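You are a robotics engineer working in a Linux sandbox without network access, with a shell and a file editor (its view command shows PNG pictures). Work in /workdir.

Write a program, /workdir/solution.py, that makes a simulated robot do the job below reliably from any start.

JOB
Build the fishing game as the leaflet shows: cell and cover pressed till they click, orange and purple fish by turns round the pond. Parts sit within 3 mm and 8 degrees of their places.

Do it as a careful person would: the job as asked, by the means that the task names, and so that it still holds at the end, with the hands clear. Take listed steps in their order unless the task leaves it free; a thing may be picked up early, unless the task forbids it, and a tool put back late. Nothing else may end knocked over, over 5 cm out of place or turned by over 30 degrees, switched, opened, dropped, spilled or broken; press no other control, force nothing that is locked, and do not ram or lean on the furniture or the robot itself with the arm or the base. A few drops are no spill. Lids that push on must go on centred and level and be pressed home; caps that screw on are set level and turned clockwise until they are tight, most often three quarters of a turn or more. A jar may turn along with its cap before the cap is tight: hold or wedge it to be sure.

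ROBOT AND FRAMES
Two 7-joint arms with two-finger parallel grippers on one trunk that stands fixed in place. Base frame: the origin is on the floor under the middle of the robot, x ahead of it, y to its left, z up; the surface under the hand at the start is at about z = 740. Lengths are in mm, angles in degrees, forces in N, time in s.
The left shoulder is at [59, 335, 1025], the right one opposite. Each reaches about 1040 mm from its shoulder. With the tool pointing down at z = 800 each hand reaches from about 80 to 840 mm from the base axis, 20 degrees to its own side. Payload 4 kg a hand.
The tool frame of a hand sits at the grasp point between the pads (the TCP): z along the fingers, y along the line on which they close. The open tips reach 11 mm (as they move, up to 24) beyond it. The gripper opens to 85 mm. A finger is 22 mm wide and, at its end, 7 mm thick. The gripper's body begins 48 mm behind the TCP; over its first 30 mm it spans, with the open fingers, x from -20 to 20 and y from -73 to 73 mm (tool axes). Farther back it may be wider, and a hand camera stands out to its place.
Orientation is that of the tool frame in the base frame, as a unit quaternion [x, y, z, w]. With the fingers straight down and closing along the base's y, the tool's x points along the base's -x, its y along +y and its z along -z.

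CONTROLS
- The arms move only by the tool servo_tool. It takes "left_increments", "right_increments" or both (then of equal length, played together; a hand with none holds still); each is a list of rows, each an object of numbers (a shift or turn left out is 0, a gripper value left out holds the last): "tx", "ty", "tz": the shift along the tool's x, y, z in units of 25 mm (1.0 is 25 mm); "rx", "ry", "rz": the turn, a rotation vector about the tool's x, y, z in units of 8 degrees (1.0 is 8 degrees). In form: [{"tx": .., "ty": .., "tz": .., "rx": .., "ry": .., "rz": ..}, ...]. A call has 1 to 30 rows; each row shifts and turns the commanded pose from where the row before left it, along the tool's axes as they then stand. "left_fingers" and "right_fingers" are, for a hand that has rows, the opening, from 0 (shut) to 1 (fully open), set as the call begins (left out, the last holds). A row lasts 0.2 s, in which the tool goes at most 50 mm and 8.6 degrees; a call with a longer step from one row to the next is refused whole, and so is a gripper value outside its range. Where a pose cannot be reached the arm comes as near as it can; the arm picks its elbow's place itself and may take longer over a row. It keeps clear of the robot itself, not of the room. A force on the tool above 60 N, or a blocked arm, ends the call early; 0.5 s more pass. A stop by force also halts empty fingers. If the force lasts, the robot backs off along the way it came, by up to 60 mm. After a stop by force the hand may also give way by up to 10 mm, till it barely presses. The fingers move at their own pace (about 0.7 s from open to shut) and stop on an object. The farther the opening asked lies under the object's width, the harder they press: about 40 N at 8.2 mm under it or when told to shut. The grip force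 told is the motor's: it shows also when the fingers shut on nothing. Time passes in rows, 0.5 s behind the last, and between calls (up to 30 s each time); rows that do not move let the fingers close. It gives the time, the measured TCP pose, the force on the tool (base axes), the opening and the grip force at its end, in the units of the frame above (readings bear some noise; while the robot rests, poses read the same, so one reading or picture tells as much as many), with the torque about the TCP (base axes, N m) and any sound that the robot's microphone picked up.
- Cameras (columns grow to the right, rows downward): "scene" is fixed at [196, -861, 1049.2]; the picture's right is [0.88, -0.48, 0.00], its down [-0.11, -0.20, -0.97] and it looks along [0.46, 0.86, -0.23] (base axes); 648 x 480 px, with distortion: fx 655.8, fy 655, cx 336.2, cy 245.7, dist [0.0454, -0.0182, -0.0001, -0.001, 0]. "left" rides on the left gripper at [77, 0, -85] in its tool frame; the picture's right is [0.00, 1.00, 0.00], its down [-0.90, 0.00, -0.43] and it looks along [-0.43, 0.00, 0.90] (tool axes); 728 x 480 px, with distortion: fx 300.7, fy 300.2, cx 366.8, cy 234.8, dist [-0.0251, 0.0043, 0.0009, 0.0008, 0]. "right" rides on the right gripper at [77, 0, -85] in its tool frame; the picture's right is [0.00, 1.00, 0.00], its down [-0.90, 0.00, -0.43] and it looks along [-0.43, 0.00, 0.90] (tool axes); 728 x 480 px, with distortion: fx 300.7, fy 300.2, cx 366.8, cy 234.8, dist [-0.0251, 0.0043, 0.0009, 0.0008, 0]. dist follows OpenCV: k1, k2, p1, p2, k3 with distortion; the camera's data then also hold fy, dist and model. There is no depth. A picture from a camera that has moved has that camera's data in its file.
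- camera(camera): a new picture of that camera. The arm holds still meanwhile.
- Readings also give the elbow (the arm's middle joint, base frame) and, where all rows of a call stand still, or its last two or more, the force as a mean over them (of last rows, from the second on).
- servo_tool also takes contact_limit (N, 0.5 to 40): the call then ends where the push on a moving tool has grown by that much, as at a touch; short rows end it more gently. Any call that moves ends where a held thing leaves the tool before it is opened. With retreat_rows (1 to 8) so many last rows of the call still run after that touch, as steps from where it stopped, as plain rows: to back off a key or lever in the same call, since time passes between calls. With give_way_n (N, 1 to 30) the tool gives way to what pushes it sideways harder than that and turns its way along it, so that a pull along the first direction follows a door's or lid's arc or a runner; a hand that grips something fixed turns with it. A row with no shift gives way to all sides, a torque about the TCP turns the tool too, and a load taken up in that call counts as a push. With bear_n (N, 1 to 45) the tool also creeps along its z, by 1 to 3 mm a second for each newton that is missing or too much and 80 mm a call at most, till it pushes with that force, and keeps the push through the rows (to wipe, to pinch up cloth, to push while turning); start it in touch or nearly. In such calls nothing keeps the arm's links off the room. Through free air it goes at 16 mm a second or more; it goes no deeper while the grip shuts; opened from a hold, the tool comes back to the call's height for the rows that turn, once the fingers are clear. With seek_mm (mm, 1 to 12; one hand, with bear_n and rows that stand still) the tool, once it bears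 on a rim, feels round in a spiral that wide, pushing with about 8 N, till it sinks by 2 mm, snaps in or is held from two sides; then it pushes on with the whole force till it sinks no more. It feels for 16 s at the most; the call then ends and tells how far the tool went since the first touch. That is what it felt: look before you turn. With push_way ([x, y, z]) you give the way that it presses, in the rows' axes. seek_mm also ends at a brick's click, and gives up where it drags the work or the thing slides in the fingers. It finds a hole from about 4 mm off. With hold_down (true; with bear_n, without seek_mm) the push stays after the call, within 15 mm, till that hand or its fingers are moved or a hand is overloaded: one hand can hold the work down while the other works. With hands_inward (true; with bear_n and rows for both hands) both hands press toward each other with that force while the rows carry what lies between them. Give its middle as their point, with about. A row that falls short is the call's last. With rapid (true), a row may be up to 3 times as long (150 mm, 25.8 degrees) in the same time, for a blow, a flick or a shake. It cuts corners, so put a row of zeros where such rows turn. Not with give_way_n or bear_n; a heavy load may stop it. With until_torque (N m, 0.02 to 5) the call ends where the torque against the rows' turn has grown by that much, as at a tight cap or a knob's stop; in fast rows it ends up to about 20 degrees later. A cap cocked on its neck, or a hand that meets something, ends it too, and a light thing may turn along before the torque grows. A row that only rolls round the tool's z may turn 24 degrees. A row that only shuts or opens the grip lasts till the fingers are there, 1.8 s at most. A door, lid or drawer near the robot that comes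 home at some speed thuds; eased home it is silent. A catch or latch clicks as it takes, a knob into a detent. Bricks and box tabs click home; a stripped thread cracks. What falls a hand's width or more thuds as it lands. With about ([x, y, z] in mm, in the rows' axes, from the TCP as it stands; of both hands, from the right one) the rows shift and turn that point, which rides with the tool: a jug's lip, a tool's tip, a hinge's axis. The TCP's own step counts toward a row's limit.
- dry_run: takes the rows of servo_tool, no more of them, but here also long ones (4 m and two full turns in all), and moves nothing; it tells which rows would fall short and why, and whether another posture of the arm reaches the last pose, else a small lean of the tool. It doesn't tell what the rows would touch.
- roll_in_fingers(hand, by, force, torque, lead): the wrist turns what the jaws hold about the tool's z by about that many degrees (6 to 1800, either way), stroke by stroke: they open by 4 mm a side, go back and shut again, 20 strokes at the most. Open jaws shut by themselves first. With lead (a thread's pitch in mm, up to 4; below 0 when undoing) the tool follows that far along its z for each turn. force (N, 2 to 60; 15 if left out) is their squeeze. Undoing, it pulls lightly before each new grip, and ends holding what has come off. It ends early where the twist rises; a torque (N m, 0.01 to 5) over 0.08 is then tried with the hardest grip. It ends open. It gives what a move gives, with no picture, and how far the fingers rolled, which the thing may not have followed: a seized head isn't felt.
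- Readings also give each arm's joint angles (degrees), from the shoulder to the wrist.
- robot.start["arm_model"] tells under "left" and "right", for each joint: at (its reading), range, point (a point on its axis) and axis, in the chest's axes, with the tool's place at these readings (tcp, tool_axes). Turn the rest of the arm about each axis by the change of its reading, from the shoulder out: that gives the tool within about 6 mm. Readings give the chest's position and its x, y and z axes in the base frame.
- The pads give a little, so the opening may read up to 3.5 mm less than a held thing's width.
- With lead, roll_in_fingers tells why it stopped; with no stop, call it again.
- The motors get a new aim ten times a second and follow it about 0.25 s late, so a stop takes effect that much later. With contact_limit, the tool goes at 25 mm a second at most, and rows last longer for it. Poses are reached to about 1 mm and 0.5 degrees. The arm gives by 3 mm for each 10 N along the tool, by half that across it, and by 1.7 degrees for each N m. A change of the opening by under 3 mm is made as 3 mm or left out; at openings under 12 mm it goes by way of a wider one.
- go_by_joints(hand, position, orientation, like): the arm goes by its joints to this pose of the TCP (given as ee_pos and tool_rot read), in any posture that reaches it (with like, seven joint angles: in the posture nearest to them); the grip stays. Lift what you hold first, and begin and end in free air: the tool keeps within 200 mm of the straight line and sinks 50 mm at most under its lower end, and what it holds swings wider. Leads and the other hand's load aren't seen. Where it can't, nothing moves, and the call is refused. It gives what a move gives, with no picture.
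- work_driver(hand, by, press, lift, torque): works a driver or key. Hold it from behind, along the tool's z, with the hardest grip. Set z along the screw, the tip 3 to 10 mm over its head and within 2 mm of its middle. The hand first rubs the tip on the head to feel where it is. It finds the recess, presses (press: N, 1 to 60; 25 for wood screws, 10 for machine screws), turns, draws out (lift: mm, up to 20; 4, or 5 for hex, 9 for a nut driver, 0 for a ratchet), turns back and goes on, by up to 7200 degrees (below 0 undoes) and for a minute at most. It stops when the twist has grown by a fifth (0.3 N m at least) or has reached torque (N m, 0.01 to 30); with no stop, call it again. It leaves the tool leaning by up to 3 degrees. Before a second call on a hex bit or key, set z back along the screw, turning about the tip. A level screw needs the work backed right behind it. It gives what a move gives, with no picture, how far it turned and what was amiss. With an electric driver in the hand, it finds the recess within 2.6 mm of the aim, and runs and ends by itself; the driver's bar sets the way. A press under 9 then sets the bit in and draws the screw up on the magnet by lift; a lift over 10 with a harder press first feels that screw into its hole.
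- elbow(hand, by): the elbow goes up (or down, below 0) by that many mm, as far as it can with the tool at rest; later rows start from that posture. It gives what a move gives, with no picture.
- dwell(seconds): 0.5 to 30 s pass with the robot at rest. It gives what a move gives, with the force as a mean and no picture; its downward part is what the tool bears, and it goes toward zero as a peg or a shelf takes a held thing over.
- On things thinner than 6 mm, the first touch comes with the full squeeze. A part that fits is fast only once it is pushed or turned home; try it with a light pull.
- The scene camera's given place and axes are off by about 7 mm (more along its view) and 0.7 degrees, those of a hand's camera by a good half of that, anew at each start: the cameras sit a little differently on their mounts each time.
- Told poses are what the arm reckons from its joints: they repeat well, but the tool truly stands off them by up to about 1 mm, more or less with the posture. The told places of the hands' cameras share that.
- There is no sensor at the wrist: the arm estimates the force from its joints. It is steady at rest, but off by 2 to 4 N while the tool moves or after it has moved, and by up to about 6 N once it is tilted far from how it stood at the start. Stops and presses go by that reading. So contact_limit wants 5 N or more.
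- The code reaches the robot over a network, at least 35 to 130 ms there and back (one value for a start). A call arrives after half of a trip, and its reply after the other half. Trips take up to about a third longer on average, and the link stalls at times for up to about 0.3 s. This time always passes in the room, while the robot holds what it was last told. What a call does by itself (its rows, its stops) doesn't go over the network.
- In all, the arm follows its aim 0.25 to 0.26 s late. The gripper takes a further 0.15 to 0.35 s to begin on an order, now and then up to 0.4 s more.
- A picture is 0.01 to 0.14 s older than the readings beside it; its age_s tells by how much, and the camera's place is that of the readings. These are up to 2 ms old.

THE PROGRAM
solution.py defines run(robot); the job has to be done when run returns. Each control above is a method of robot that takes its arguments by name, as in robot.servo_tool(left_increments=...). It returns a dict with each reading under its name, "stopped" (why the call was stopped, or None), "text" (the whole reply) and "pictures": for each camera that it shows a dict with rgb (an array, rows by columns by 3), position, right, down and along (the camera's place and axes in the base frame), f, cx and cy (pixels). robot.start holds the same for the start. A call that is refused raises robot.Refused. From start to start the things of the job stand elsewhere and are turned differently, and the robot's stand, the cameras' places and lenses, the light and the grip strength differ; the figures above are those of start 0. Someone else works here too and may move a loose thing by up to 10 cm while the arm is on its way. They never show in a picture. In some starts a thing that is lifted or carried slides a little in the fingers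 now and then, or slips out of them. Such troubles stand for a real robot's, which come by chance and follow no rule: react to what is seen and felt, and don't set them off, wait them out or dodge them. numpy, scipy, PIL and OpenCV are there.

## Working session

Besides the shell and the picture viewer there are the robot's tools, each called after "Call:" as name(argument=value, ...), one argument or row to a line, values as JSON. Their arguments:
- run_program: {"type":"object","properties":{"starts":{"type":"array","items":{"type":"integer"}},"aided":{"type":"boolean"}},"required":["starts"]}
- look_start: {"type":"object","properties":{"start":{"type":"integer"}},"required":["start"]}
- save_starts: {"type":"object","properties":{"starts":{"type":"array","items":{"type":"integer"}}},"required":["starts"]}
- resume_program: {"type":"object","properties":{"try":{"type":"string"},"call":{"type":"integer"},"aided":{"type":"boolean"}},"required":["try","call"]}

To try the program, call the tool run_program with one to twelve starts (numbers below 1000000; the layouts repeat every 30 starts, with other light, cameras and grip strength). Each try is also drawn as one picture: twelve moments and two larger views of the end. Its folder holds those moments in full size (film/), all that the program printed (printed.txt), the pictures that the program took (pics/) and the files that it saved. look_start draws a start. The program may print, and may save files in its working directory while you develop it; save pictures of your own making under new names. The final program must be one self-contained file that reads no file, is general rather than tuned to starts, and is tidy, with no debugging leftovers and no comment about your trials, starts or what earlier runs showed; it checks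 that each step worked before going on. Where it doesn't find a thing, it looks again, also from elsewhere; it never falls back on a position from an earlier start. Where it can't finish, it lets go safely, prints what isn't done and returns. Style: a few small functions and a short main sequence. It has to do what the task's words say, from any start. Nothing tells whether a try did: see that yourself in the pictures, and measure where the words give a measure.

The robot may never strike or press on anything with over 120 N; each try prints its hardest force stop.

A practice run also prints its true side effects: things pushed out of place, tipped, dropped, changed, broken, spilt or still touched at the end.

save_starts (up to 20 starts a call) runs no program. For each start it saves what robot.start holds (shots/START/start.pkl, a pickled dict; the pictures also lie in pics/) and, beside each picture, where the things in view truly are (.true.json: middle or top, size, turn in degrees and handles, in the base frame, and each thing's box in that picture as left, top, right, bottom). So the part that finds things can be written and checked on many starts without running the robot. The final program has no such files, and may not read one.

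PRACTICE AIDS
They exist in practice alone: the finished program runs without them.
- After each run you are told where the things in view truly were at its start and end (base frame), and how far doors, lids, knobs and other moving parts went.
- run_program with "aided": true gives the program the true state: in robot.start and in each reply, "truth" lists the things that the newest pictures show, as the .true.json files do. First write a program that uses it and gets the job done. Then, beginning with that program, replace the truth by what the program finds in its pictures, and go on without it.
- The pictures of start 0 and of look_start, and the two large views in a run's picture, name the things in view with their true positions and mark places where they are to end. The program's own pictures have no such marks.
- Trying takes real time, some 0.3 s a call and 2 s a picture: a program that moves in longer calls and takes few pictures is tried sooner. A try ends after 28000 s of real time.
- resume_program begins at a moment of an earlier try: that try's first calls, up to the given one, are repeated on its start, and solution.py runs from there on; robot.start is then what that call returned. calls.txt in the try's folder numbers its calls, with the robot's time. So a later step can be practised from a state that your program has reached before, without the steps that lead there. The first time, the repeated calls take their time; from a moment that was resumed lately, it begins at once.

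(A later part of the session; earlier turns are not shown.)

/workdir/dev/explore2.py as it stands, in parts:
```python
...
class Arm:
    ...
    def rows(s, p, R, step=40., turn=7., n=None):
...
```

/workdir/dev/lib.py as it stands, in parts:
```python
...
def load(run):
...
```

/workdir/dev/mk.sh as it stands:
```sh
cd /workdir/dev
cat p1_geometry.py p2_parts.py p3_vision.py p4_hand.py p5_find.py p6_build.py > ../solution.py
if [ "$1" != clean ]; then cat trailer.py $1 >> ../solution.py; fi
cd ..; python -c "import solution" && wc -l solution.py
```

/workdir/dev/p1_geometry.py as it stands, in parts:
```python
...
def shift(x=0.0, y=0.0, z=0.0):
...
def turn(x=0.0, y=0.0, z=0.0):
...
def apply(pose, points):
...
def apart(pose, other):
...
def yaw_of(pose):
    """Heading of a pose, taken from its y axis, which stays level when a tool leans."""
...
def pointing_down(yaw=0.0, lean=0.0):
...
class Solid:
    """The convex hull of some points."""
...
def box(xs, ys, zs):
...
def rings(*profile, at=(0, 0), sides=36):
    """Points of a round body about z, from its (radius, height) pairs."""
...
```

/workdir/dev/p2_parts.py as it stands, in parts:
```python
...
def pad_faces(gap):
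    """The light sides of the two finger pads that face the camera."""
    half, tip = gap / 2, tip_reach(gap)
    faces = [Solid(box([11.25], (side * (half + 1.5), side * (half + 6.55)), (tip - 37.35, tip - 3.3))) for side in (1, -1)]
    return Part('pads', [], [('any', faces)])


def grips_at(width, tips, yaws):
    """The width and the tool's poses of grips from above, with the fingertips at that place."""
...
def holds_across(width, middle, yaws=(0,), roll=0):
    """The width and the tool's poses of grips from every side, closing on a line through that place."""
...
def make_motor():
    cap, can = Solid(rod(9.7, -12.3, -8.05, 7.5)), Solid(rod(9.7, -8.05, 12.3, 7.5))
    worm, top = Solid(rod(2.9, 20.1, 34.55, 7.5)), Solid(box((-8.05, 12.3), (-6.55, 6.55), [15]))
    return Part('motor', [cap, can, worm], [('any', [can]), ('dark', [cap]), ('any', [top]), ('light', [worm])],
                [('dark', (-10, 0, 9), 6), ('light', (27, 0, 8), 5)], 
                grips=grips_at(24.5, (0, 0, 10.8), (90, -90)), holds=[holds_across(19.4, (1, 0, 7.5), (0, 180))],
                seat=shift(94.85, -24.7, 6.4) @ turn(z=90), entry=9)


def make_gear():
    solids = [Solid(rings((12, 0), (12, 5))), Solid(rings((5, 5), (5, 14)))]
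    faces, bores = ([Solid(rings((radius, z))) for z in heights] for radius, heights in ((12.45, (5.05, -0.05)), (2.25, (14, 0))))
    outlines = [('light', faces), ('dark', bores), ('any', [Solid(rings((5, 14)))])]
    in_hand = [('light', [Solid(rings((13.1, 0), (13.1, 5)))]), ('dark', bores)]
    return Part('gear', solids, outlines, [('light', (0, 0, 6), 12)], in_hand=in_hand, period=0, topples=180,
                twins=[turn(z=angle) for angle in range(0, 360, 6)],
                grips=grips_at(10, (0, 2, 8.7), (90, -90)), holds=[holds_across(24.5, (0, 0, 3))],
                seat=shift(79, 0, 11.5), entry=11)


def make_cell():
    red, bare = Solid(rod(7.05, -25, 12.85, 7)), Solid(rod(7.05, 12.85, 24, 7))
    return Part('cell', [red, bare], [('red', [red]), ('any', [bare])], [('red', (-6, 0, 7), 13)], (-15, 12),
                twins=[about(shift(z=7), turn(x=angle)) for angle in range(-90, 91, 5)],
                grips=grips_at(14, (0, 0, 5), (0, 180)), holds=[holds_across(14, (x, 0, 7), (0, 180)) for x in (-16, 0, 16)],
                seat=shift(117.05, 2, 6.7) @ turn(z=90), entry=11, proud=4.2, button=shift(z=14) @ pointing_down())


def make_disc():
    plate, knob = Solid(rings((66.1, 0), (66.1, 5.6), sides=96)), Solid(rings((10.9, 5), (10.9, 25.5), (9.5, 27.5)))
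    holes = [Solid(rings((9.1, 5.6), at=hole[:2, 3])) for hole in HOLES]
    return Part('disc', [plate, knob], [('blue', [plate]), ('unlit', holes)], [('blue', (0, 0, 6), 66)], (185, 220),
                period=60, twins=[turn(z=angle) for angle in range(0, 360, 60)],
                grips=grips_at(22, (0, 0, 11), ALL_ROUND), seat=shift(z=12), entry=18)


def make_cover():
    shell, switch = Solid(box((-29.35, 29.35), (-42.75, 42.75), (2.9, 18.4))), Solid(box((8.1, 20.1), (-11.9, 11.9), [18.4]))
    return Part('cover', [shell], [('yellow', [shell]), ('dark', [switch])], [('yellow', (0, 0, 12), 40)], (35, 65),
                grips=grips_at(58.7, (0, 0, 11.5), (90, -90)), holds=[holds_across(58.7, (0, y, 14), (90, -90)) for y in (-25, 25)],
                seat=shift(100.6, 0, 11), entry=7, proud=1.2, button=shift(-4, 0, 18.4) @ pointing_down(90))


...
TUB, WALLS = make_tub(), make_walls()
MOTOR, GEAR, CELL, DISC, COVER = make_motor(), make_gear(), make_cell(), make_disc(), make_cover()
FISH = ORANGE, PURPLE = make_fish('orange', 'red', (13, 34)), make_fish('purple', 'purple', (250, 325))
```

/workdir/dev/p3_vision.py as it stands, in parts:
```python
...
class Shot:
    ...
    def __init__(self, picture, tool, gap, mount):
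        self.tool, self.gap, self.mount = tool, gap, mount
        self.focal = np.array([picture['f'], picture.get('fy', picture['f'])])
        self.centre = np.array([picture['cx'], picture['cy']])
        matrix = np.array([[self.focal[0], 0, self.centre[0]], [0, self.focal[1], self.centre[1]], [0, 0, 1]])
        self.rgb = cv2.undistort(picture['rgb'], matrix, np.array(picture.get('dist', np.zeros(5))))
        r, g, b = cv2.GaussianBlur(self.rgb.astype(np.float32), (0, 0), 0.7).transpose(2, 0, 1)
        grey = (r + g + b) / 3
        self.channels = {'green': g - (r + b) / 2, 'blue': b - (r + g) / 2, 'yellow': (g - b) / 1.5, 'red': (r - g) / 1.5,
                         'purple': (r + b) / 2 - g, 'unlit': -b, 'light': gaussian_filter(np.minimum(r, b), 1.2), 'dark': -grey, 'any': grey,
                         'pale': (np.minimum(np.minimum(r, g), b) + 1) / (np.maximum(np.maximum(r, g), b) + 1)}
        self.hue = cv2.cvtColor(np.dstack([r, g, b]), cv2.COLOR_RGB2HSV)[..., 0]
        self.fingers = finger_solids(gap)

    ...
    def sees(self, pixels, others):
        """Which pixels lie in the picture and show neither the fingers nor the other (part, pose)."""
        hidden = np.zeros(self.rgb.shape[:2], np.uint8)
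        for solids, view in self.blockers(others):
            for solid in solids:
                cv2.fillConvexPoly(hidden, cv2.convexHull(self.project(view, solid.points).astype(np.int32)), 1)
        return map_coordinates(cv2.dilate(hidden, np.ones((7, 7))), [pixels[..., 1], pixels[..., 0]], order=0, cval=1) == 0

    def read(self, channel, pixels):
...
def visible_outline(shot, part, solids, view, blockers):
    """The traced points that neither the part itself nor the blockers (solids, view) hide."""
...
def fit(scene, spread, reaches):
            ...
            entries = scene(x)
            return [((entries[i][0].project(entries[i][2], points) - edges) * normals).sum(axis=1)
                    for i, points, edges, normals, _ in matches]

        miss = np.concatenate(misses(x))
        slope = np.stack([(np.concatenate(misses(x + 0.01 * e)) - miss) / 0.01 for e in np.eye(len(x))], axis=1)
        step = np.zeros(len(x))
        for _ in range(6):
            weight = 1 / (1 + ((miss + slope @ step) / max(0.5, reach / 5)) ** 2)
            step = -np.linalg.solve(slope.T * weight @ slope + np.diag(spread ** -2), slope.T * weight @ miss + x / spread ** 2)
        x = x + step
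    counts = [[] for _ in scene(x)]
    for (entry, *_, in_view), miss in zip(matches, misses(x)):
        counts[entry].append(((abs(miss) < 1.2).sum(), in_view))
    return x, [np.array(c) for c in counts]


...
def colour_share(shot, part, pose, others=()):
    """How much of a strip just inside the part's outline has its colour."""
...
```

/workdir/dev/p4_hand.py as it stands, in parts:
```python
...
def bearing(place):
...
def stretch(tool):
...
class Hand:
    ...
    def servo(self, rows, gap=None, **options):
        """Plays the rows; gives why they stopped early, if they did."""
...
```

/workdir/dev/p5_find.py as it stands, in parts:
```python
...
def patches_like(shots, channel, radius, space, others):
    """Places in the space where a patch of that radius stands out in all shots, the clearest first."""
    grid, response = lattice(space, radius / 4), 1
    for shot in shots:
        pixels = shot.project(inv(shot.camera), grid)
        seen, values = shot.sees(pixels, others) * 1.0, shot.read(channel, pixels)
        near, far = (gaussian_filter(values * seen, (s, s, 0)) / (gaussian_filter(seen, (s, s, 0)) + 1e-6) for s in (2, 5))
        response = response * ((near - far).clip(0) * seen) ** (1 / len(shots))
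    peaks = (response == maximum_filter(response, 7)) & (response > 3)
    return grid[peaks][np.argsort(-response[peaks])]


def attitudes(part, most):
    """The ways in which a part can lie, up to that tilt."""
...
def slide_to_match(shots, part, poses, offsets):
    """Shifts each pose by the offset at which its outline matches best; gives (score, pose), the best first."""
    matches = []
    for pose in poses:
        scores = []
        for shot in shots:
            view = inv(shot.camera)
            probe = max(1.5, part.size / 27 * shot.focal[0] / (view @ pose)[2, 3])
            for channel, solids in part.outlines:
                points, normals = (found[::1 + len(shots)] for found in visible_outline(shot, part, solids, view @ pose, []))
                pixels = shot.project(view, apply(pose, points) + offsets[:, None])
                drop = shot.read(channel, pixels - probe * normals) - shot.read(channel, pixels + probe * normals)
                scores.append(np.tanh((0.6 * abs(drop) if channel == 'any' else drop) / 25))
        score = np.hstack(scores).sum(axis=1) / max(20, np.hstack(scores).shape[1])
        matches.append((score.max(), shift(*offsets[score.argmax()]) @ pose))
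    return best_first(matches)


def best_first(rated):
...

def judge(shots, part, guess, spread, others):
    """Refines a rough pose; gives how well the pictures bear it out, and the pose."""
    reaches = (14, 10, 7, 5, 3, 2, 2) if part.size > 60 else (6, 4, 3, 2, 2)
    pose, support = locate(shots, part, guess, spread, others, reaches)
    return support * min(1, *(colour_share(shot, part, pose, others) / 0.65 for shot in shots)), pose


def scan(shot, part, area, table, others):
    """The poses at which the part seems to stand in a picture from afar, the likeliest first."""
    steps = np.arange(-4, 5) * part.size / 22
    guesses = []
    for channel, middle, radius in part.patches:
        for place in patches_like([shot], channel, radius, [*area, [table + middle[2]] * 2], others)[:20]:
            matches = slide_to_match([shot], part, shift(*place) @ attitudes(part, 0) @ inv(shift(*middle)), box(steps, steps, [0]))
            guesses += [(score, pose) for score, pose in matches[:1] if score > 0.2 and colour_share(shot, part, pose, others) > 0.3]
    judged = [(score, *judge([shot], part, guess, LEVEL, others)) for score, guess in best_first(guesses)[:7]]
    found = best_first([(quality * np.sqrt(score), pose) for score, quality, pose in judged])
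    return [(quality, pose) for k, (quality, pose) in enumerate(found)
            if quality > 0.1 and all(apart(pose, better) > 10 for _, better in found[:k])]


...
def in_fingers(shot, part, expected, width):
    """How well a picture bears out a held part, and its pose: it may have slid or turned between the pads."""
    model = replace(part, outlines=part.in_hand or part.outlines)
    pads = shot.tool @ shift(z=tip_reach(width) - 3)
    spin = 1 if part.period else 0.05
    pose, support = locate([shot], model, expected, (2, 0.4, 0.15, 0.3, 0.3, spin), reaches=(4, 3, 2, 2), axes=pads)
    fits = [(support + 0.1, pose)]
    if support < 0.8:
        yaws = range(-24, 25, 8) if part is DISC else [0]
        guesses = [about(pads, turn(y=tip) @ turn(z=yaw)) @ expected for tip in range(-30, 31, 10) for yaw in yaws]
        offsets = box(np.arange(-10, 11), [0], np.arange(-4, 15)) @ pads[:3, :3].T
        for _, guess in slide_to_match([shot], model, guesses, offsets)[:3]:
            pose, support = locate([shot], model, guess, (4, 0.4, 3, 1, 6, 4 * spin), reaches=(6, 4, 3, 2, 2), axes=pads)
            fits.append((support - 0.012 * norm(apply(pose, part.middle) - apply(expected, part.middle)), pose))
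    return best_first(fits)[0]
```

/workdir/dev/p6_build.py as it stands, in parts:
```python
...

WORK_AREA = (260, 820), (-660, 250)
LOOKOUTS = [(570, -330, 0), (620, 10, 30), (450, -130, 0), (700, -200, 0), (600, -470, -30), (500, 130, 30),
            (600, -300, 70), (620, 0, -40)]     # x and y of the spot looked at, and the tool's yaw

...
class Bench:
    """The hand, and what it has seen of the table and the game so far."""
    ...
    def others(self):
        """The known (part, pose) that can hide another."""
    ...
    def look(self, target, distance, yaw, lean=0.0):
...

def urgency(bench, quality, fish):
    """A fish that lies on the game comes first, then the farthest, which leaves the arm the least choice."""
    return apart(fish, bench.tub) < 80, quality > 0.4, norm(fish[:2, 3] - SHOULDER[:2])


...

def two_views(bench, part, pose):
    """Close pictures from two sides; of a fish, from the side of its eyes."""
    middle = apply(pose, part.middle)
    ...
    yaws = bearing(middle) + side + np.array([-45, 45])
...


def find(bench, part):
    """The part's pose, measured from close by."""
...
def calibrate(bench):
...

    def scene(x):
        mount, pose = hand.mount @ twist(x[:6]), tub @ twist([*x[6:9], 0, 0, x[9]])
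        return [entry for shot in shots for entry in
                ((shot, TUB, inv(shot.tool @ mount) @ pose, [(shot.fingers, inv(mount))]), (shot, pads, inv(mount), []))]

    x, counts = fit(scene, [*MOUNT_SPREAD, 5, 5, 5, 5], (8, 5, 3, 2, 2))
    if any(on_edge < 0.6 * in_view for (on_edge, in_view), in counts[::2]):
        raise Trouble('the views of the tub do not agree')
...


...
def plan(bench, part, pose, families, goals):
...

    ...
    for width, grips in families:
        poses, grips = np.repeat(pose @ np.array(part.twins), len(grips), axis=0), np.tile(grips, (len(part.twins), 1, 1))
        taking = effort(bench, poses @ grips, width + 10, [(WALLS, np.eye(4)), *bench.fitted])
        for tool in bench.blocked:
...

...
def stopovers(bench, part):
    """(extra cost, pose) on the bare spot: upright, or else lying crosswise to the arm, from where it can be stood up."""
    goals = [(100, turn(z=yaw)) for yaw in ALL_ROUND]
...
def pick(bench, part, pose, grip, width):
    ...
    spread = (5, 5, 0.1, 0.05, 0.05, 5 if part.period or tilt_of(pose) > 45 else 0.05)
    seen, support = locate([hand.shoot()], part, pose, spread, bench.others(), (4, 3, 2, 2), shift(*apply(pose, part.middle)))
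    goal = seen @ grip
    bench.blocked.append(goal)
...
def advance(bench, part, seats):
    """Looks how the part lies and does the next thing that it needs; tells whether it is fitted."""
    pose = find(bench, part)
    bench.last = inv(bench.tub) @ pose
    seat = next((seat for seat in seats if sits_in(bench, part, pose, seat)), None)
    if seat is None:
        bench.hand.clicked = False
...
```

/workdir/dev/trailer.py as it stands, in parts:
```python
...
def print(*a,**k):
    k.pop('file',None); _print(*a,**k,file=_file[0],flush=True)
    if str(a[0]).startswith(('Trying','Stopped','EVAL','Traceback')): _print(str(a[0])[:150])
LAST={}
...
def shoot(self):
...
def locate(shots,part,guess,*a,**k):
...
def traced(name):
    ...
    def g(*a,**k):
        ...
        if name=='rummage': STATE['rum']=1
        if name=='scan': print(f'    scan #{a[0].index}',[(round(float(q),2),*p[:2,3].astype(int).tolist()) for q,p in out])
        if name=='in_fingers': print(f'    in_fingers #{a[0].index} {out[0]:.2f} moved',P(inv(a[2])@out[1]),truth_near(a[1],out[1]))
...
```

```bash
cd /workdir/dev; python - <<'E'
def sub(f,*pairs):
    s=open(f).read()
    for a,b in pairs:
        assert s.count(a)==1,(f,a,s.count(a))
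        s=s.replace(a,b)
    open(f,'w').write(s)
sub('p2_parts.py',
("""    faces = [Solid(box([11.25], (side * (half + 1.5), side * (half + 6.55)), (tip - 37.35, tip - 3.3))) for side in (1, -1)]
""","""    faces = [Solid(box([11.25], (side * (half + 1.5), side * (half + 6.55)), (tip - 37.35, tip - 3.3)))
             for side in (1, -1)]
"""),
("""    faces, bores = ([Solid(rings((radius, z))) for z in heights] for radius, heights in ((12.45, (5.05, -0.05)), (2.25, (14, 0))))
""","""    faces = [Solid(rings((12.45, z))) for z in (5.05, -0.05)]
    bores = [Solid(rings((2.25, z))) for z in (14, 0)]
"""),
("""                grips=grips_at(14, (0, 0, 5), (0, 180)), holds=[holds_across(14, (x, 0, 7), (0, 180)) for x in (-16, 0, 16)],
""","""                grips=grips_at(14, (0, 0, 5), (0, 180)),
                holds=[holds_across(14, (x, 0, 7), (0, 180)) for x in (-16, 0, 16)],
"""),
("""    shell, switch = Solid(box((-29.35, 29.35), (-42.75, 42.75), (2.9, 18.4))), Solid(box((8.1, 20.1), (-11.9, 11.9), [18.4]))
""","""    shell = Solid(box((-29.35, 29.35), (-42.75, 42.75), (2.9, 18.4)))
    switch = Solid(box((8.1, 20.1), (-11.9, 11.9), [18.4]))
"""),
("""                grips=grips_at(58.7, (0, 0, 11.5), (90, -90)), holds=[holds_across(58.7, (0, y, 14), (90, -90)) for y in (-25, 25)],
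""","""                grips=grips_at(58.7, (0, 0, 11.5), (90, -90)),
                holds=[holds_across(58.7, (0, y, 14), (90, -90)) for y in (-25, 25)],
"""),
("(27, 0, 8), 5)], \n","(27, 0, 8), 5)],\n"),
("""                period=60, twins=[turn(z=angle) for angle in range(0, 360, 60)],
                grips=grips_at(22""","""                period=60, grips=grips_at(22"""),
)
sub('p3_vision.py',
("""        self.channels = {'green': g - (r + b) / 2, 'blue': b - (r + g) / 2, 'yellow': (g - b) / 1.5, 'red': (r - g) / 1.5,
                         'purple': (r + b) / 2 - g, 'unlit': -b, 'light': gaussian_filter(np.minimum(r, b), 1.2), 'dark': -grey, 'any': grey,
""","""        self.channels = {'green': g - (r + b) / 2, 'blue': b - (r + g) / 2, 'purple': (r + b) / 2 - g,
                         'yellow': (g - b) / 1.5, 'red': (r - g) / 1.5, 'unlit': -b, 'dark': -grey, 'any': grey,
                         'light': gaussian_filter(np.minimum(r, b), 1.2),
"""),
("""        return map_coordinates(cv2.dilate(hidden, np.ones((7, 7))), [pixels[..., 1], pixels[..., 0]], order=0, cval=1) == 0
""","""        hidden = cv2.dilate(hidden, np.ones((7, 7)))
        return map_coordinates(hidden, [pixels[..., 1], pixels[..., 0]], order=0, cval=1) == 0
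"""),
("""            weight = 1 / (1 + ((miss + slope @ step) / max(0.5, reach / 5)) ** 2)
            step = -np.linalg.solve(slope.T * weight @ slope + np.diag(spread ** -2), slope.T * weight @ miss + x / spread ** 2)
""","""            weighted = slope.T / (1 + ((miss + slope @ step) / max(0.5, reach / 5)) ** 2)
            step = -np.linalg.solve(weighted @ slope + np.diag(spread ** -2), weighted @ miss + x / spread ** 2)
"""))
sub('p5_find.py',
("""        near, far = (gaussian_filter(values * seen, (s, s, 0)) / (gaussian_filter(seen, (s, s, 0)) + 1e-6) for s in (2, 5))
""","""        near, far = (gaussian_filter(values * seen, blur) / (gaussian_filter(seen, blur) + 1e-6)
                     for blur in ((2, 2, 0), (5, 5, 0)))
"""),
("""                points, normals = (found[::1 + len(shots)] for found in visible_outline(shot, part, solids, view @ pose, []))
""","""                outline = visible_outline(shot, part, solids, view @ pose, [])
                points, normals = (each[::1 + len(shots)] for each in outline)
"""),
("""            matches = slide_to_match([shot], part, shift(*place) @ attitudes(part, 0) @ inv(shift(*middle)), box(steps, steps, [0]))
            guesses += [(score, pose) for score, pose in matches[:1] if score > 0.2 and colour_share(shot, part, pose, others) > 0.3]
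""","""            poses = shift(*place) @ attitudes(part, 0) @ inv(shift(*middle))
            score, pose = slide_to_match([shot], part, poses, box(steps, steps, [0]))[0]
            if score > 0.2 and colour_share(shot, part, pose, others) > 0.3:
                guesses.append((score, pose))
"""),
("""    found = best_first([(quality * np.sqrt(score), pose) for score, quality, pose in judged])
    return [(quality, pose) for k, (quality, pose) in enumerate(found)
            if quality > 0.1 and all(apart(pose, better) > 10 for _, better in found[:k])]
""","""    return distinct([(quality * np.sqrt(score), pose) for score, quality, pose in judged])
"""),
("""def judge(""",'''def distinct(rated):
    """The (quality, pose) worth a closer look, one for each place, the best first."""
    rated = best_first(rated)
    return [(quality, pose) for k, (quality, pose) in enumerate(rated)
            if quality > 0.1 and all(apart(pose, better) > 12 for _, better in rated[:k])]


def judge('''),
("""            pose, support = locate([shot], model, guess, (4, 0.4, 3, 1, 6, 4 * spin), reaches=(6, 4, 3, 2, 2), axes=pads)
""","""            pose, support = locate([shot], model, guess, (4, 0.4, 3, 1, 6, 4 * spin), (), (6, 4, 3, 2, 2), pads)
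"""),
("(2, 0.4, 0.15, 0.3, 0.3, spin), reaches=(4, 3, 2, 2), axes=pads)","(2, 0.4, 0.15, 0.3, 0.3, spin), (), (4, 3, 2, 2), pads)"))
s=open('p6_build.py').read()
a,b=s.index("def urgency"),s.index("def two_views")
s=s[:a]+'''def survey(bench, part, lookout):
    """The (quality, pose) at which a part that is not yet fitted shows from a lookout, in the order of taking."""
    shot = bench.look((*lookout[:2], bench.table), 300, lookout[2])
    found = [(quality, pose) for quality, pose in scan(shot, part, WORK_AREA, bench.table, bench.others())
             if all(other is not part or apart(pose, place) > 18 for other, place in bench.others())]
    if part not in FISH:
        return found
    # A fish that lies on the game comes first, then the farthest, which leaves the arm the least choice.
    found = [(quality + (apart(pose, bench.tub) < 80), pose @ turn(z=bearing(pose[:3, 3]) + 180 - yaw_of(pose)))
             for quality, pose in found]
    return sorted(found, key=lambda entry: (entry[0] < 1, -stretch(entry[1] @ pointing_down())))


def sightings(bench, part):
    """Yields the poses at which the part may lie: where it was last, where it shows clearly, and then the rest."""
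    if bench.last is not None and part is not TUB:
        yield bench.tub @ bench.last
    doubtful = []
    for lookout in list(bench.lookouts):
        for quality, pose in survey(bench, part, lookout):
            if quality > 0.4:
                bench.lookouts.sort(key=lambda other: other != lookout)
                yield pose
            elif pose[0, 3] < EASY_REACH:
                doubtful.append((quality, pose))
    yield from (pose for _, pose in distinct(doubtful)[:8])


'''+s[b:]
open('p6_build.py','w').write(s)
sub('p6_build.py',
("WORK_AREA = (260, 820), (-660, 250)\n","WORK_AREA = (260, 820), (-660, 250)\nEASY_REACH = 765            # farther ahead, where the leaflet stands, only a clear sighting is followed up\n"),
("""        return [entry for shot in shots for entry in
                ((shot, TUB, inv(shot.tool @ mount) @ pose, [(shot.fingers, inv(mount))]), (shot, pads, inv(mount), []))]
""","""        return ([(shot, TUB, inv(shot.tool @ mount) @ pose, [(shot.fingers, inv(mount))]) for shot in shots]
                + [(shot, pads, inv(mount), []) for shot in shots])
"""),
("in counts[::2]):","in counts[:len(shots)]):"),
("""        poses, grips = np.repeat(pose @ np.array(part.twins), len(grips), axis=0), np.tile(grips, (len(part.twins), 1, 1))
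""","""        poses = np.repeat(pose @ np.array(part.twins), len(grips), axis=0)
        grips = np.tile(grips, (len(part.twins), 1, 1))
"""),
('''    """(extra cost, pose) on the bare spot: upright, or else lying crosswise to the arm, from where it can be stood up."""''',
 '''    """(extra cost, pose) on the bare spot: upright, or else lying across the arm's way, to be stood up next."""'''),
("""    seen, support = locate([hand.shoot()], part, pose, spread, bench.others(), (4, 3, 2, 2), shift(*apply(pose, part.middle)))
""","""    axes = shift(*apply(pose, part.middle))
    seen, support = locate([hand.shoot()], part, pose, spread, bench.others(), (4, 3, 2, 2), axes)
"""),
("""    pose = find(bench, part)
    bench.last = inv""","""    pose = find(bench, part)
    if part is DISC:    # any of its holes may face the motor: the nearest will do
        pose = pose @ turn(z=60 * round((yaw_of(bench.tub) - yaw_of(pose)) / 60))
    bench.last = inv"""))
E
sed -i 's/EASY_REACH/NEAR_SIDE/g; s/NEAR_SIDE = 765            #/NEAR_SIDE = 765             #/' p6_build.py
sed -i "s/if name=='scan': print(f'    scan #{a\[0\].index}'/if name=='scan': print(f'    scan #{a[0].index}'/" trailer.py
sh mk.sh; awk 'length>120' p*.py | wc -l; rm -rf ../runs/*/pics
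```

```text
1210 solution.py
0
```

Call:
run_program(
  starts=[21,22,23,25,26,27,28,29],
  aided=true,
)

```text
start 21: the program ran to its end; ended at 655 s after 354 calls; force stops 0; side effects: none; picture: runs/015_start21/film.png
truly, at the start (base frame, mm): game tub middle [568.0, -113.0, 755.0], turned -104.0 degrees; game motor middle [483.0, -279.0, 748.0], turned 5.0 degrees; drive gear middle [520.0, -342.0, 747.0], turned -59.0 degrees; pond disc middle [506.0, 116.0, 754.0], turned -78.0 degrees; orange fish middle [730.0, 140.0, 759.0], turned -140.0 degrees; purple fish middle [730.0, 8.0, 759.0], turned -115.0 degrees; orange fish middle [730.0, 96.0, 759.0], turned -90.0 degrees; purple fish middle [730.0, -36.0, 759.0], turned -65.0 degrees; orange fish middle [730.0, 52.0, 759.0], turned -40.0 degrees; purple fish middle [730.0, -80.0, 759.0], turned -15.0 degrees; red cell middle [538.0, -410.0, 747.0], turned -119.0 degrees; motor cover middle [698.0, -294.0, 750.0], turned -120.0 degrees; black lever middle [575.0, 289.0, 763.0], turned -90.0 degrees; white plunger middle [575.0, 340.0, 757.0], turned 90.0 degrees; labelled cover middle [675.0, 315.0, 754.0], turned -90.0 degrees; open housing middle [615.0, 480.0, 754.0], turned -90.0 degrees
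truly, at the end (base frame, mm): game tub middle [568.0, -113.0, 755.0], turned -104.0 degrees; drive gear middle [556.0, -161.0, 759.0], turned -83.0 degrees; pond disc middle [575.0, -85.0, 766.0], turned -104.0 degrees; orange fish middle [544.0, -54.0, 761.0], turned -134.0 degrees; purple fish middle [533.0, -97.0, 761.0], turned -75.0 degrees; orange fish middle [565.0, -128.0, 761.0], turned -13.0 degrees; purple fish middle [608.0, -116.0, 761.0], turned 46.0 degrees; orange fish middle [618.0, -72.0, 761.0], turned 107.0 degrees; purple fish middle [586.0, -42.0, 761.0], turned 168.0 degrees; motor cover middle [551.0, -182.0, 760.0], turned -104.0 degrees; fishing game leaflet middle [889.0, -86.0, 873.0], turned -96.0 degrees; white plunger middle [575.0, 340.0, 757.0], turned 90.0 degrees; black lever middle [575.0, 289.0, 763.0], turned -90.0 degrees; open housing middle [615.0, 480.0, 754.0], turned -90.0 degrees
EVAL ok mot 0.7/0/0 gea 0.5/0/0 cel 0.1/0/0 dis 1.1/0/0 cov 0.5/0/0 ora 0.8/0/0 pur 1.0/-1/0 ora 1.5/1/0 pur 1.9/0/0 ora 0.5/1/0 pur 0.8/2/0

start 22: the program ran to its end; ended at 614 s after 340 calls; force stops 0; side effects: none; picture: runs/015_start22/film.png
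truly, at the start (base frame, mm): game tub middle [613.0, -112.0, 755.0], turned -93.0 degrees; game motor middle [586.0, -277.0, 748.0], turned 1.0 degrees; drive gear middle [445.0, -279.0, 747.0], turned -108.0 degrees; pond disc middle [608.0, 112.0, 754.0], turned -83.0 degrees; orange fish middle [730.0, 140.0, 759.0], turned -140.0 degrees; purple fish middle [730.0, 8.0, 759.0], turned -115.0 degrees; orange fish middle [730.0, 96.0, 759.0], turned -90.0 degrees; purple fish middle [730.0, -36.0, 759.0], turned -65.0 degrees; orange fish middle [730.0, 52.0, 759.0], turned -40.0 degrees; purple fish middle [730.0, -80.0, 759.0], turned -15.0 degrees; red cell middle [618.0, -438.0, 747.0], turned -117.0 degrees; motor cover middle [693.0, -292.0, 750.0], turned -65.0 degrees; black lever middle [575.0, 289.0, 763.0], turned -90.0 degrees; white plunger middle [575.0, 340.0, 757.0], turned 90.0 degrees; labelled cover middle [675.0, 315.0, 754.0], turned -90.0 degrees; open housing middle [615.0, 480.0, 754.0], turned -90.0 degrees
truly, at the end (base frame, mm): game tub middle [613.0, -113.0, 755.0], turned -93.0 degrees; game motor middle [595.0, -177.0, 754.0], turned -3.0 degrees; drive gear middle [610.0, -162.0, 759.0], turned -125.0 degrees; pond disc middle [615.0, -83.0, 766.0], turned -93.0 degrees; orange fish middle [577.0, -59.0, 761.0], turned -123.0 degrees; purple fish middle [575.0, -102.0, 761.0], turned -64.0 degrees; orange fish middle [612.0, -127.0, 761.0], turned -4.0 degrees; purple fish middle [652.0, -107.0, 761.0], turned 56.0 degrees; orange fish middle [654.0, -63.0, 761.0], turned 117.0 degrees; purple fish middle [617.0, -39.0, 761.0], turned 178.0 degrees; motor cover middle [609.0, -183.0, 760.0], turned -93.0 degrees; fishing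 game leaflet middle [891.0, -138.0, 873.0], turned -98.0 degrees; white plunger middle [575.0, 340.0, 757.0], turned 90.0 degrees; black lever middle [575.0, 289.0, 763.0], turned -90.0 degrees; open housing middle [615.0, 480.0, 754.0], turned -90.0 degrees
EVAL ok mot 0.7/0/0 gea 0.4/0/0 cel 0.4/-1/0 dis 0.4/0/0 cov 0.6/0/0 ora 0.7/0/0 pur 1.1/-1/0 ora 0.3/-1/0 pur 0.5/-1/0 ora 0.2/0/0 pur 0.2/1/0

start 23: the program ran to its end; ended at 676 s after 365 calls; force stops 0; side effects: none; picture: runs/015_start23/film.png
truly, at the start (base frame, mm): game tub middle [588.0, -112.0, 755.0], turned -84.0 degrees; game motor middle [527.0, -287.0, 748.0], turned -3.0 degrees; drive gear middle [585.0, -361.0, 747.0], turned -95.0 degrees; pond disc middle [547.0, 113.0, 754.0], turned -84.0 degrees; orange fish middle [730.0, 140.0, 759.0], turned -140.0 degrees; purple fish middle [730.0, 8.0, 759.0], turned -115.0 degrees; orange fish middle [730.0, 96.0, 759.0], turned -90.0 degrees; purple fish middle [730.0, -36.0, 759.0], turned -65.0 degrees; orange fish middle [730.0, 52.0, 759.0], turned -40.0 degrees; purple fish middle [730.0, -80.0, 759.0], turned -15.0 degrees; red cell middle [603.0, -432.0, 747.0], turned -77.0 degrees; motor cover middle [668.0, -330.0, 750.0], turned -103.0 degrees; black lever middle [575.0, 289.0, 763.0], turned -90.0 degrees; white plunger middle [575.0, 340.0, 757.0], turned 90.0 degrees; labelled cover middle [675.0, 315.0, 754.0], turned -90.0 degrees; open housing middle [615.0, 480.0, 754.0], turned -90.0 degrees
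truly, at the end (base frame, mm): game tub middle [588.0, -112.0, 755.0], turned -83.0 degrees; drive gear middle [595.0, -161.0, 759.0], turned -99.0 degrees; pond disc middle [585.0, -82.0, 766.0], turned -82.0 degrees; orange fish middle [544.0, -65.0, 761.0], turned -111.0 degrees; purple fish middle [578.0, -38.0, 761.0], turned -174.0 degrees; orange fish middle [590.0, -125.0, 761.0], turned 10.0 degrees; purple fish middle [550.0, -109.0, 761.0], turned -52.0 degrees; orange fish middle [620.0, -54.0, 761.0], turned 129.0 degrees; purple fish middle [625.0, -99.0, 761.0], turned 70.0 degrees; motor cover middle [598.0, -182.0, 760.0], turned -83.0 degrees; fishing game leaflet middle [915.0, -59.0, 873.0], turned -88.0 degrees; white plunger middle [575.0, 340.0, 757.0], turned 90.0 degrees; black lever middle [575.0, 289.0, 763.0], turned -90.0 degrees; open housing middle [615.0, 480.0, 754.0], turned -90.0 degrees; labelled cover middle [675.0, 315.0, 754.0], turned -90.0 degrees
EVAL ok mot 1.1/2/0 gea 1.1/0/0 cel 1.4/-1/0 dis 0.7/1/0 cov 1.4/0/0 ora 0.2/2/0 pur 1.1/-1/0 ora 0.9/3/0 pur 0.8/1/0 ora 1.8/2/0 pur 0.4/3/0

start 25: the program ran to its end; ended at 633 s after 350 calls; force stops 0; side effects: none; picture: runs/015_start25/film.png
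truly, at the start (base frame, mm): game tub middle [619.0, -129.0, 755.0], turned -87.0 degrees; game motor middle [502.0, -238.0, 748.0], turned 8.0 degrees; drive gear middle [495.0, -349.0, 747.0], turned -116.0 degrees; pond disc middle [573.0, 77.0, 754.0], turned -73.0 degrees; orange fish middle [730.0, 140.0, 759.0], turned -140.0 degrees; purple fish middle [730.0, 8.0, 759.0], turned -115.0 degrees; orange fish middle [730.0, 96.0, 759.0], turned -90.0 degrees; purple fish middle [730.0, -36.0, 759.0], turned -65.0 degrees; orange fish middle [730.0, 52.0, 759.0], turned -40.0 degrees; purple fish middle [730.0, -80.0, 759.0], turned -15.0 degrees; red cell middle [640.0, -404.0, 747.0], turned -120.0 degrees; motor cover middle [707.0, -323.0, 750.0], turned -84.0 degrees; black lever middle [575.0, 289.0, 763.0], turned -90.0 degrees; white plunger middle [575.0, 340.0, 757.0], turned 90.0 degrees; labelled cover middle [675.0, 315.0, 754.0], turned -90.0 degrees; open housing middle [615.0, 480.0, 754.0], turned -90.0 degrees
truly, at the end (base frame, mm): game tub middle [619.0, -129.0, 755.0], turned -87.0 degrees; game motor middle [609.0, -194.0, 754.0], turned 3.0 degrees; drive gear middle [622.0, -178.0, 759.0], turned -122.0 degrees; pond disc middle [618.0, -99.0, 766.0], turned -88.0 degrees; orange fish middle [580.0, -78.0, 761.0], turned -118.0 degrees; purple fish middle [617.0, -55.0, 761.0], turned 179.0 degrees; orange fish middle [620.0, -143.0, 761.0], turned 3.0 degrees; purple fish middle [581.0, -122.0, 761.0], turned -59.0 degrees; orange fish middle [656.0, -76.0, 761.0], turned 122.0 degrees; purple fish middle [656.0, -120.0, 761.0], turned 64.0 degrees; motor cover middle [623.0, -199.0, 760.0], turned -87.0 degrees; fishing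 game leaflet middle [905.0, -163.0, 873.0], turned -83.0 degrees; white plunger middle [575.0, 340.0, 757.0], turned 90.0 degrees; black lever middle [575.0, 289.0, 763.0], turned -90.0 degrees; open housing middle [615.0, 480.0, 754.0], turned -90.0 degrees
EVAL ok mot 0.9/0/0 gea 0.4/0/0 cel 0.5/-1/0 dis 0.6/-1/0 cov 0.6/0/0 ora 2.1/-1/0 pur 1.9/-4/0 ora 0.3/0/0 pur 1.1/-2/0 ora 1.9/-1/0 pur 1.2/1/0

start 26: the program ran to its end; ended at 699 s after 381 calls; force stops 0; side effects: none; picture: runs/015_start26/film.png
truly, at the start (base frame, mm): game tub middle [585.0, -112.0, 755.0], turned -74.0 degrees; game motor middle [520.0, -273.0, 748.0], turned 1.0 degrees; drive gear middle [445.0, -266.0, 747.0], turned -111.0 degrees; pond disc middle [595.0, 136.0, 754.0], turned -73.0 degrees; orange fish middle [730.0, 140.0, 759.0], turned -140.0 degrees; purple fish middle [730.0, 8.0, 759.0], turned -115.0 degrees; orange fish middle [730.0, 96.0, 759.0], turned -90.0 degrees; purple fish middle [730.0, -36.0, 759.0], turned -65.0 degrees; orange fish middle [730.0, 52.0, 759.0], turned -40.0 degrees; purple fish middle [730.0, -80.0, 759.0], turned -15.0 degrees; red cell middle [525.0, -403.0, 747.0], turned -68.0 degrees; motor cover middle [674.0, -313.0, 750.0], turned -76.0 degrees; black lever middle [575.0, 289.0, 763.0], turned -90.0 degrees; white plunger middle [575.0, 340.0, 757.0], turned 90.0 degrees; labelled cover middle [675.0, 315.0, 754.0], turned -90.0 degrees; open housing middle [615.0, 480.0, 754.0], turned -90.0 degrees
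truly, at the end (base frame, mm): game tub middle [585.0, -112.0, 755.0], turned -73.0 degrees; drive gear middle [600.0, -159.0, 759.0], turned -115.0 degrees; pond disc middle [577.0, -83.0, 766.0], turned -74.0 degrees; orange fish middle [535.0, -72.0, 761.0], turned -103.0 degrees; purple fish middle [565.0, -40.0, 761.0], turned -164.0 degrees; orange fish middle [608.0, -51.0, 761.0], turned 134.0 degrees; purple fish middle [546.0, -114.0, 761.0], turned -45.0 degrees; orange fish middle [589.0, -125.0, 761.0], turned 14.0 degrees; purple fish middle [620.0, -94.0, 761.0], turned 78.0 degrees; motor cover middle [606.0, -179.0, 760.0], turned -73.0 degrees; fishing game leaflet middle [883.0, -51.0, 873.0], turned -87.0 degrees; white plunger middle [575.0, 340.0, 757.0], turned 90.0 degrees; black lever middle [575.0, 289.0, 763.0], turned -90.0 degrees; open housing middle [615.0, 480.0, 754.0], turned -90.0 degrees
Trying again: stopped in row 12 (right hand): the held thing left the tool; the commanded pose is now the measured one.
EVAL ok mot 1.5/0/0 gea 0.7/0/0 cel 0.5/-1/0 dis 0.8/-1/0 cov 0.6/0/0 ora 2.2/0/0 pur 2.0/-1/0 ora 1.8/-3/0 pur 1.5/-2/0 ora 0.4/-3/0 pur 1.2/1/0

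start 27: the program ran to its end; ended at 627 s after 347 calls; force stops 0; side effects: none; picture: runs/015_start27/film.png
truly, at the start (base frame, mm): game tub middle [566.0, -114.0, 755.0], turned -93.0 degrees; game motor middle [700.0, -160.0, 748.0], turned -26.0 degrees; drive gear middle [456.0, -263.0, 747.0], turned -73.0 degrees; pond disc middle [486.0, 102.0, 754.0], turned -115.0 degrees; orange fish middle [730.0, 140.0, 759.0], turned -140.0 degrees; purple fish middle [730.0, 8.0, 759.0], turned -115.0 degrees; orange fish middle [730.0, 96.0, 759.0], turned -90.0 degrees; purple fish middle [730.0, -36.0, 759.0], turned -65.0 degrees; orange fish middle [730.0, 52.0, 759.0], turned -40.0 degrees; purple fish middle [730.0, -80.0, 759.0], turned -15.0 degrees; red cell middle [687.0, -400.0, 747.0], turned -85.0 degrees; motor cover middle [681.0, -288.0, 750.0], turned -85.0 degrees; black lever middle [575.0, 289.0, 763.0], turned -90.0 degrees; white plunger middle [575.0, 340.0, 757.0], turned 90.0 degrees; labelled cover middle [675.0, 315.0, 754.0], turned -90.0 degrees; open housing middle [615.0, 480.0, 754.0], turned -90.0 degrees
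truly, at the end (base frame, mm): game tub middle [567.0, -114.0, 755.0], turned -93.0 degrees; game motor middle [550.0, -179.0, 754.0], turned -3.0 degrees; drive gear middle [564.0, -163.0, 759.0], turned -97.0 degrees; pond disc middle [569.0, -84.0, 766.0], turned -93.0 degrees; orange fish middle [532.0, -60.0, 761.0], turned -123.0 degrees; purple fish middle [530.0, -105.0, 761.0], turned -65.0 degrees; orange fish middle [567.0, -128.0, 761.0], turned -2.0 degrees; purple fish middle [606.0, -108.0, 761.0], turned 58.0 degrees; orange fish middle [608.0, -64.0, 761.0], turned 117.0 degrees; purple fish middle [571.0, -40.0, 761.0], turned 179.0 degrees; motor cover middle [563.0, -185.0, 760.0], turned -93.0 degrees; fishing game leaflet middle [889.0, -218.0, 873.0], turned -96.0 degrees; white plunger middle [575.0, 340.0, 757.0], turned 90.0 degrees; black lever middle [575.0, 289.0, 763.0], turned -90.0 degrees; open housing middle [615.0, 480.0, 754.0], turned -90.0 degrees
EVAL ok mot 1.1/0/0 gea 0.4/0/0 cel 0.4/0/0 dis 0.4/0/0 cov 0.6/0/0 ora 0.3/0/0 pur 1.2/-2/0 ora 0.7/1/0 pur 0.5/1/0 ora 0.2/0/0 pur 0.2/2/0

start 28: the program ran to its end; ended at 614 s after 343 calls; force stops 0; side effects: none; picture: runs/015_start28/film.png
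truly, at the start (base frame, mm): game tub middle [564.0, -133.0, 755.0], turned -107.0 degrees; game motor middle [489.0, -288.0, 748.0], turned -9.0 degrees; drive gear middle [577.0, -328.0, 747.0], turned -61.0 degrees; pond disc middle [539.0, 92.0, 754.0], turned -102.0 degrees; orange fish middle [730.0, 140.0, 759.0], turned -140.0 degrees; purple fish middle [730.0, 8.0, 759.0], turned -115.0 degrees; orange fish middle [730.0, 96.0, 759.0], turned -90.0 degrees; purple fish middle [730.0, -36.0, 759.0], turned -65.0 degrees; orange fish middle [730.0, 52.0, 759.0], turned -40.0 degrees; purple fish middle [730.0, -80.0, 759.0], turned -15.0 degrees; red cell middle [480.0, -381.0, 747.0], turned -68.0 degrees; motor cover middle [672.0, -301.0, 750.0], turned -87.0 degrees; black lever middle [575.0, 289.0, 763.0], turned -90.0 degrees; white plunger middle [575.0, 340.0, 757.0], turned 90.0 degrees; labelled cover middle [675.0, 315.0, 754.0], turned -90.0 degrees; open housing middle [615.0, 480.0, 754.0], turned -90.0 degrees
truly, at the end (base frame, mm): game tub middle [565.0, -133.0, 755.0], turned -107.0 degrees; drive gear middle [550.0, -180.0, 759.0], turned -88.0 degrees; pond disc middle [573.0, -104.0, 766.0], turned -107.0 degrees; orange fish middle [544.0, -72.0, 761.0], turned -137.0 degrees; purple fish middle [530.0, -114.0, 761.0], turned -77.0 degrees; orange fish middle [560.0, -146.0, 761.0], turned -15.0 degrees; purple fish middle [603.0, -136.0, 761.0], turned 43.0 degrees; orange fish middle [616.0, -94.0, 761.0], turned 102.0 degrees; purple fish middle [586.0, -62.0, 761.0], turned 166.0 degrees; motor cover middle [543.0, -200.0, 760.0], turned -107.0 degrees; fishing game leaflet middle [867.0, -128.0, 873.0], turned -89.0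 degrees; white plunger middle [575.0, 340.0, 757.0], turned 90.0 degrees; black lever middle [575.0, 289.0, 763.0], turned -90.0 degrees; open housing middle [615.0, 480.0, 754.0], turned -90.0 degrees
EVAL ok mot 0.8/0/0 gea 0.7/0/0 cel 1.5/0/0 dis 0.8/0/0 cov 1.5/0/0 ora 0.3/0/0 pur 0.9/0/0 ora 1.0/2/0 pur 0.9/0/0 ora 0.8/-1/0 pur 0.7/3/0

start 29: the program ran to its end; ended at 637 s after 349 calls; force stops 0; side effects: none; picture: runs/015_start29/film.png
truly, at the start (base frame, mm): game tub middle [590.0, -131.0, 755.0], turned -84.0 degrees; game motor middle [569.0, -287.0, 748.0], turned 20.0 degrees; drive gear middle [623.0, -363.0, 747.0], turned -120.0 degrees; pond disc middle [549.0, 70.0, 754.0], turned -80.0 degrees; orange fish middle [730.0, 140.0, 759.0], turned -140.0 degrees; purple fish middle [730.0, 8.0, 759.0], turned -115.0 degrees; orange fish middle [730.0, 96.0, 759.0], turned -90.0 degrees; purple fish middle [730.0, -36.0, 759.0], turned -65.0 degrees; orange fish middle [730.0, 52.0, 759.0], turned -40.0 degrees; purple fish middle [730.0, -80.0, 759.0], turned -15.0 degrees; red cell middle [456.0, -364.0, 747.0], turned -77.0 degrees; motor cover middle [706.0, -311.0, 750.0], turned -69.0 degrees; black lever middle [575.0, 289.0, 763.0], turned -90.0 degrees; white plunger middle [575.0, 340.0, 757.0], turned 90.0 degrees; labelled cover middle [675.0, 315.0, 754.0], turned -90.0 degrees; open housing middle [615.0, 480.0, 754.0], turned -90.0 degrees
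truly, at the end (base frame, mm): game tub middle [590.0, -130.0, 755.0], turned -84.0 degrees; drive gear middle [596.0, -180.0, 759.0], turned -120.0 degrees; pond disc middle [587.0, -101.0, 766.0], turned -84.0 degrees; orange fish middle [548.0, -82.0, 761.0], turned -113.0 degrees; purple fish middle [583.0, -56.0, 761.0], turned -174.0 degrees; orange fish middle [592.0, -144.0, 761.0], turned 5.0 degrees; purple fish middle [552.0, -127.0, 761.0], turned -56.0 degrees; orange fish middle [623.0, -75.0, 761.0], turned 125.0 degrees; purple fish middle [627.0, -119.0, 761.0], turned 66.0 degrees; motor cover middle [598.0, -201.0, 760.0], turned -84.0 degrees; fishing game leaflet middle [908.0, -134.0, 873.0], turned -85.0 degrees; white plunger middle [575.0, 340.0, 757.0], turned 90.0 degrees; black lever middle [575.0, 289.0, 763.0], turned -90.0 degrees; open housing middle [615.0, 480.0, 754.0], turned -90.0 degrees
EVAL ok mot 1.1/1/0 gea 1.5/0/0 cel 0.6/0/0 dis 0.8/0/0 cov 1.0/0/0 ora 1.4/1/0 pur 0.8/0/0 ora 0.5/-1/0 pur 1.2/-2/0 ora 0.9/-1/0 pur 0.9/0/0
```

```bash
cd /workdir; grep -B6 -A16 "left the tool" runs/015_start26/log.txt | cut -c1-170 | head -40; grep -h "in_fingers" runs/01[45]*/log.txt | awk '{gsub(/[\[\]]/," "); if ($3<0.8 || $5*$5+$6*$6+$7*$7>4) print}' | cut -c1-170; grep -c HEARD runs/01[45]*/log.txt | tr '\n' ' '; grep -c "plan cost" runs/01[45]*/log.txt | tr '\n' ' '
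```

```text
== cell t=127.5 call 66
    scan #22 [(0.88, 525, -402)]
    measure #24 cell q=0.92 [ 525.04 -402.37  740.59   22.31] truth-est [-0.04 -0.63  0.11] yaw -0 tilt 0/0 
    plan cost 1 goal [ 611.39 -194.36  747.8    16.55] tilt 0 width 14 leans 0 0
    pick #25 cell 0.89 moved [ 0.03 -0.1  -0.01  0.    0.   -0.32] truth-est [-0.11 -0.54  0.13] yaw 0 tilt 0/0
    picked: tool yaw 22 lean 0 gap 14.5
    STOP stopped in row 12 (right hand): the held thing left the tool; the commanded pose is now the measured one call 80 ['install', 'insert', 'aim']
Trying again: stopped in row 12 (right hand): the held thing left the tool; the commanded pose is now the measured one.
    empty_hand done, call 81
    measure #27 cell q=-0.00 [ 612.7  -195.5   743.49   16.42] truth-est [ -85.7  -251.5    -2.79] yaw 138 tilt 142/0 RUMMAGED
    find/track_tub #27 tub 0.95 moved [-0.19 -0.34 -0.19 -0.03 -0.01  0.02] truth-est [ 0.69  0.39 -0.23] yaw -1 tilt 0/0
    scan #28 [(0.87, 527, -446)]
    measure #30 cell q=0.91 [ 526.79 -446.5   741.24  -25.73] truth-est [ 0.21 -0.5  -0.54] yaw 180 tilt 142/0 
    plan cost 1 goal [ 611.06 -194.26  747.63   16.57] tilt 0 width 14 leans 0 0
    pick #31 cell 0.90 moved [ 0.21 -0.09 -0.02  0.    0.    0.1 ] truth-est [ 0.06 -0.34 -0.52] yaw 180 tilt 142/0
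    picked: tool yaw -26 lean 1 gap 14.5
    in_fingers #32 1.02 moved [-0.1   0.07 -0.    0.    0.03 -0.01] truth-est [-0.08 -0.29  0.18] yaw 179 tilt 145/0
    insert/aim/track_tub #32 tub 1.00 moved [ 0.2   0.27  0.44  0.01  0.02 -0.19] truth-est [ 0.47  0.54 -0.66] yaw -0 tilt 0/0
    let go at [117.46   2.58  10.88   0.23  -0.33  89.94] F [-0.5, -0.5, -1.2]
    measure #34 cell q=0.99 [ 611.45 -194.66  752.25   16.44] truth-est [ 0.55 -0.34  0.45] yaw 180 tilt 146/0 
    find/track_tub #34 tub 0.92 moved [ 0.36 -0.51 -0.33 -0.03 -0.    0.59] truth-est [ 0.56 -0.06 -0.34] yaw 0 tilt 0/0
    press/track_tub #35 tub 1.00 moved [-0.01  0.03  0.57  0.01  0.02 -0.1 ] truth-est [ 0.59 -0.06 -0.9 ] yaw 0 tilt 0/0
    HEARD snap call 115
    press done, call 116
    in_fingers #81 0.78 moved  -0.13 -0.08  0.02  0.01 -0.07  0.01  truth-est  0.03 0.28 1.36  yaw -2 tilt 1/0
    in_fingers #90 0.95 moved   0.07 -0.12 -2.71  0.26  0.02 -0.    truth-est  -0.94  0.46  1.08  yaw 3 tilt 0/0
runs/014_start15/log.txt:2 runs/014_start16/log.txt:2 runs/014_start17/log.txt:2 runs/014_start18/log.txt:2 runs/014_start19/log.txt:2 runs/014_start20/log.txt:2 runs/015_start21/log.txt:2 runs/015_start22/log.txt:2 runs/015_start23/log.txt:2 runs/015_start25/log.txt:2 runs/015_start26/log.txt:2 runs/015_start27/log.txt:2 runs/015_start28/log.txt:2 runs/015_start29/log.txt:2 runs/014_start15/log.txt:11 runs/014_start16/log.txt:11 runs/014_start17/log.txt:11 runs/014_start18/log.txt:11 runs/014_start19/log.txt:11 runs/014_start20/log.txt:12 runs/015_start21/log.txt:11 runs/015_start22/log.txt:11 runs/015_start23/log.txt:12 runs/015_start25/log.txt:11 runs/015_start26/log.txt:13 runs/015_start27/log.txt:11 runs/015_start28/log.txt:11 runs/015_start29/log.txt:11 
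```

```bash
cd /workdir/dev; cat > drops.py <<'E'

import random
DROPS={'left':{}}
_go=Bench.go
def go(self,goal,gap=None):
    if self.load and STATE['stack'][-1]=='aim' and apart(goal,self.hand.pose)>30 and DROPS['left'].setdefault(len(self.fitted),int(RNG.random()<0.7))>0:
        DROPS['left'][len(self.fitted)]-=1
        hand=self.hand; servo=hand.servo
        def cut(rows,gap=None,**o):
            del hand.servo
            k=RNG.randrange(0,len(rows)-2) if RNG.random()<0.6 else RNG.randrange(0,3)
            if k: servo(rows[:k],gap,**o)
            at=hand.pose[:3,3].copy()
            servo(rows[k:k+3]+[{}]*1,self.load.width+5); late=RNG.random()<0.5
            servo((rows[k+3:] if late else [])+[{}]*4,self.load.width-9)
            print('    INJECTED DROP at',at,'late' if late else '','call',STATE['calls']); return 'injected drop'
        hand.servo=cut
    return _go(self,goal,gap)
Bench.go=go
_run2=_run
def _run(robot):
    global RNG
    RNG=random.Random(int(robot.start['right_ee_pos'][0]*10)+SEED); DROPS['left'].clear(); _run2(robot)
SEED=1
E
sed -i "s/if str(a\[0\]).startswith(('Trying','Stopped','EVAL','Traceback')): _print(str(a\[0\])\[:150\])/if str(a[0]).startswith(('Trying','Stopped','EVAL','Traceback')) and 'injected' not in str(a[0]): _print(str(a[0])[:150])/" trailer.py; grep -n "injected" trailer.py; sh mk.sh drops.py;  rm -rf ../runs/*/pics
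```

```text
11:    if str(a[0]).startswith(('Trying','Stopped','EVAL','Traceback')) and 'injected' not in str(a[0]): _print(str(a[0])[:150])
1234 solution.py
```

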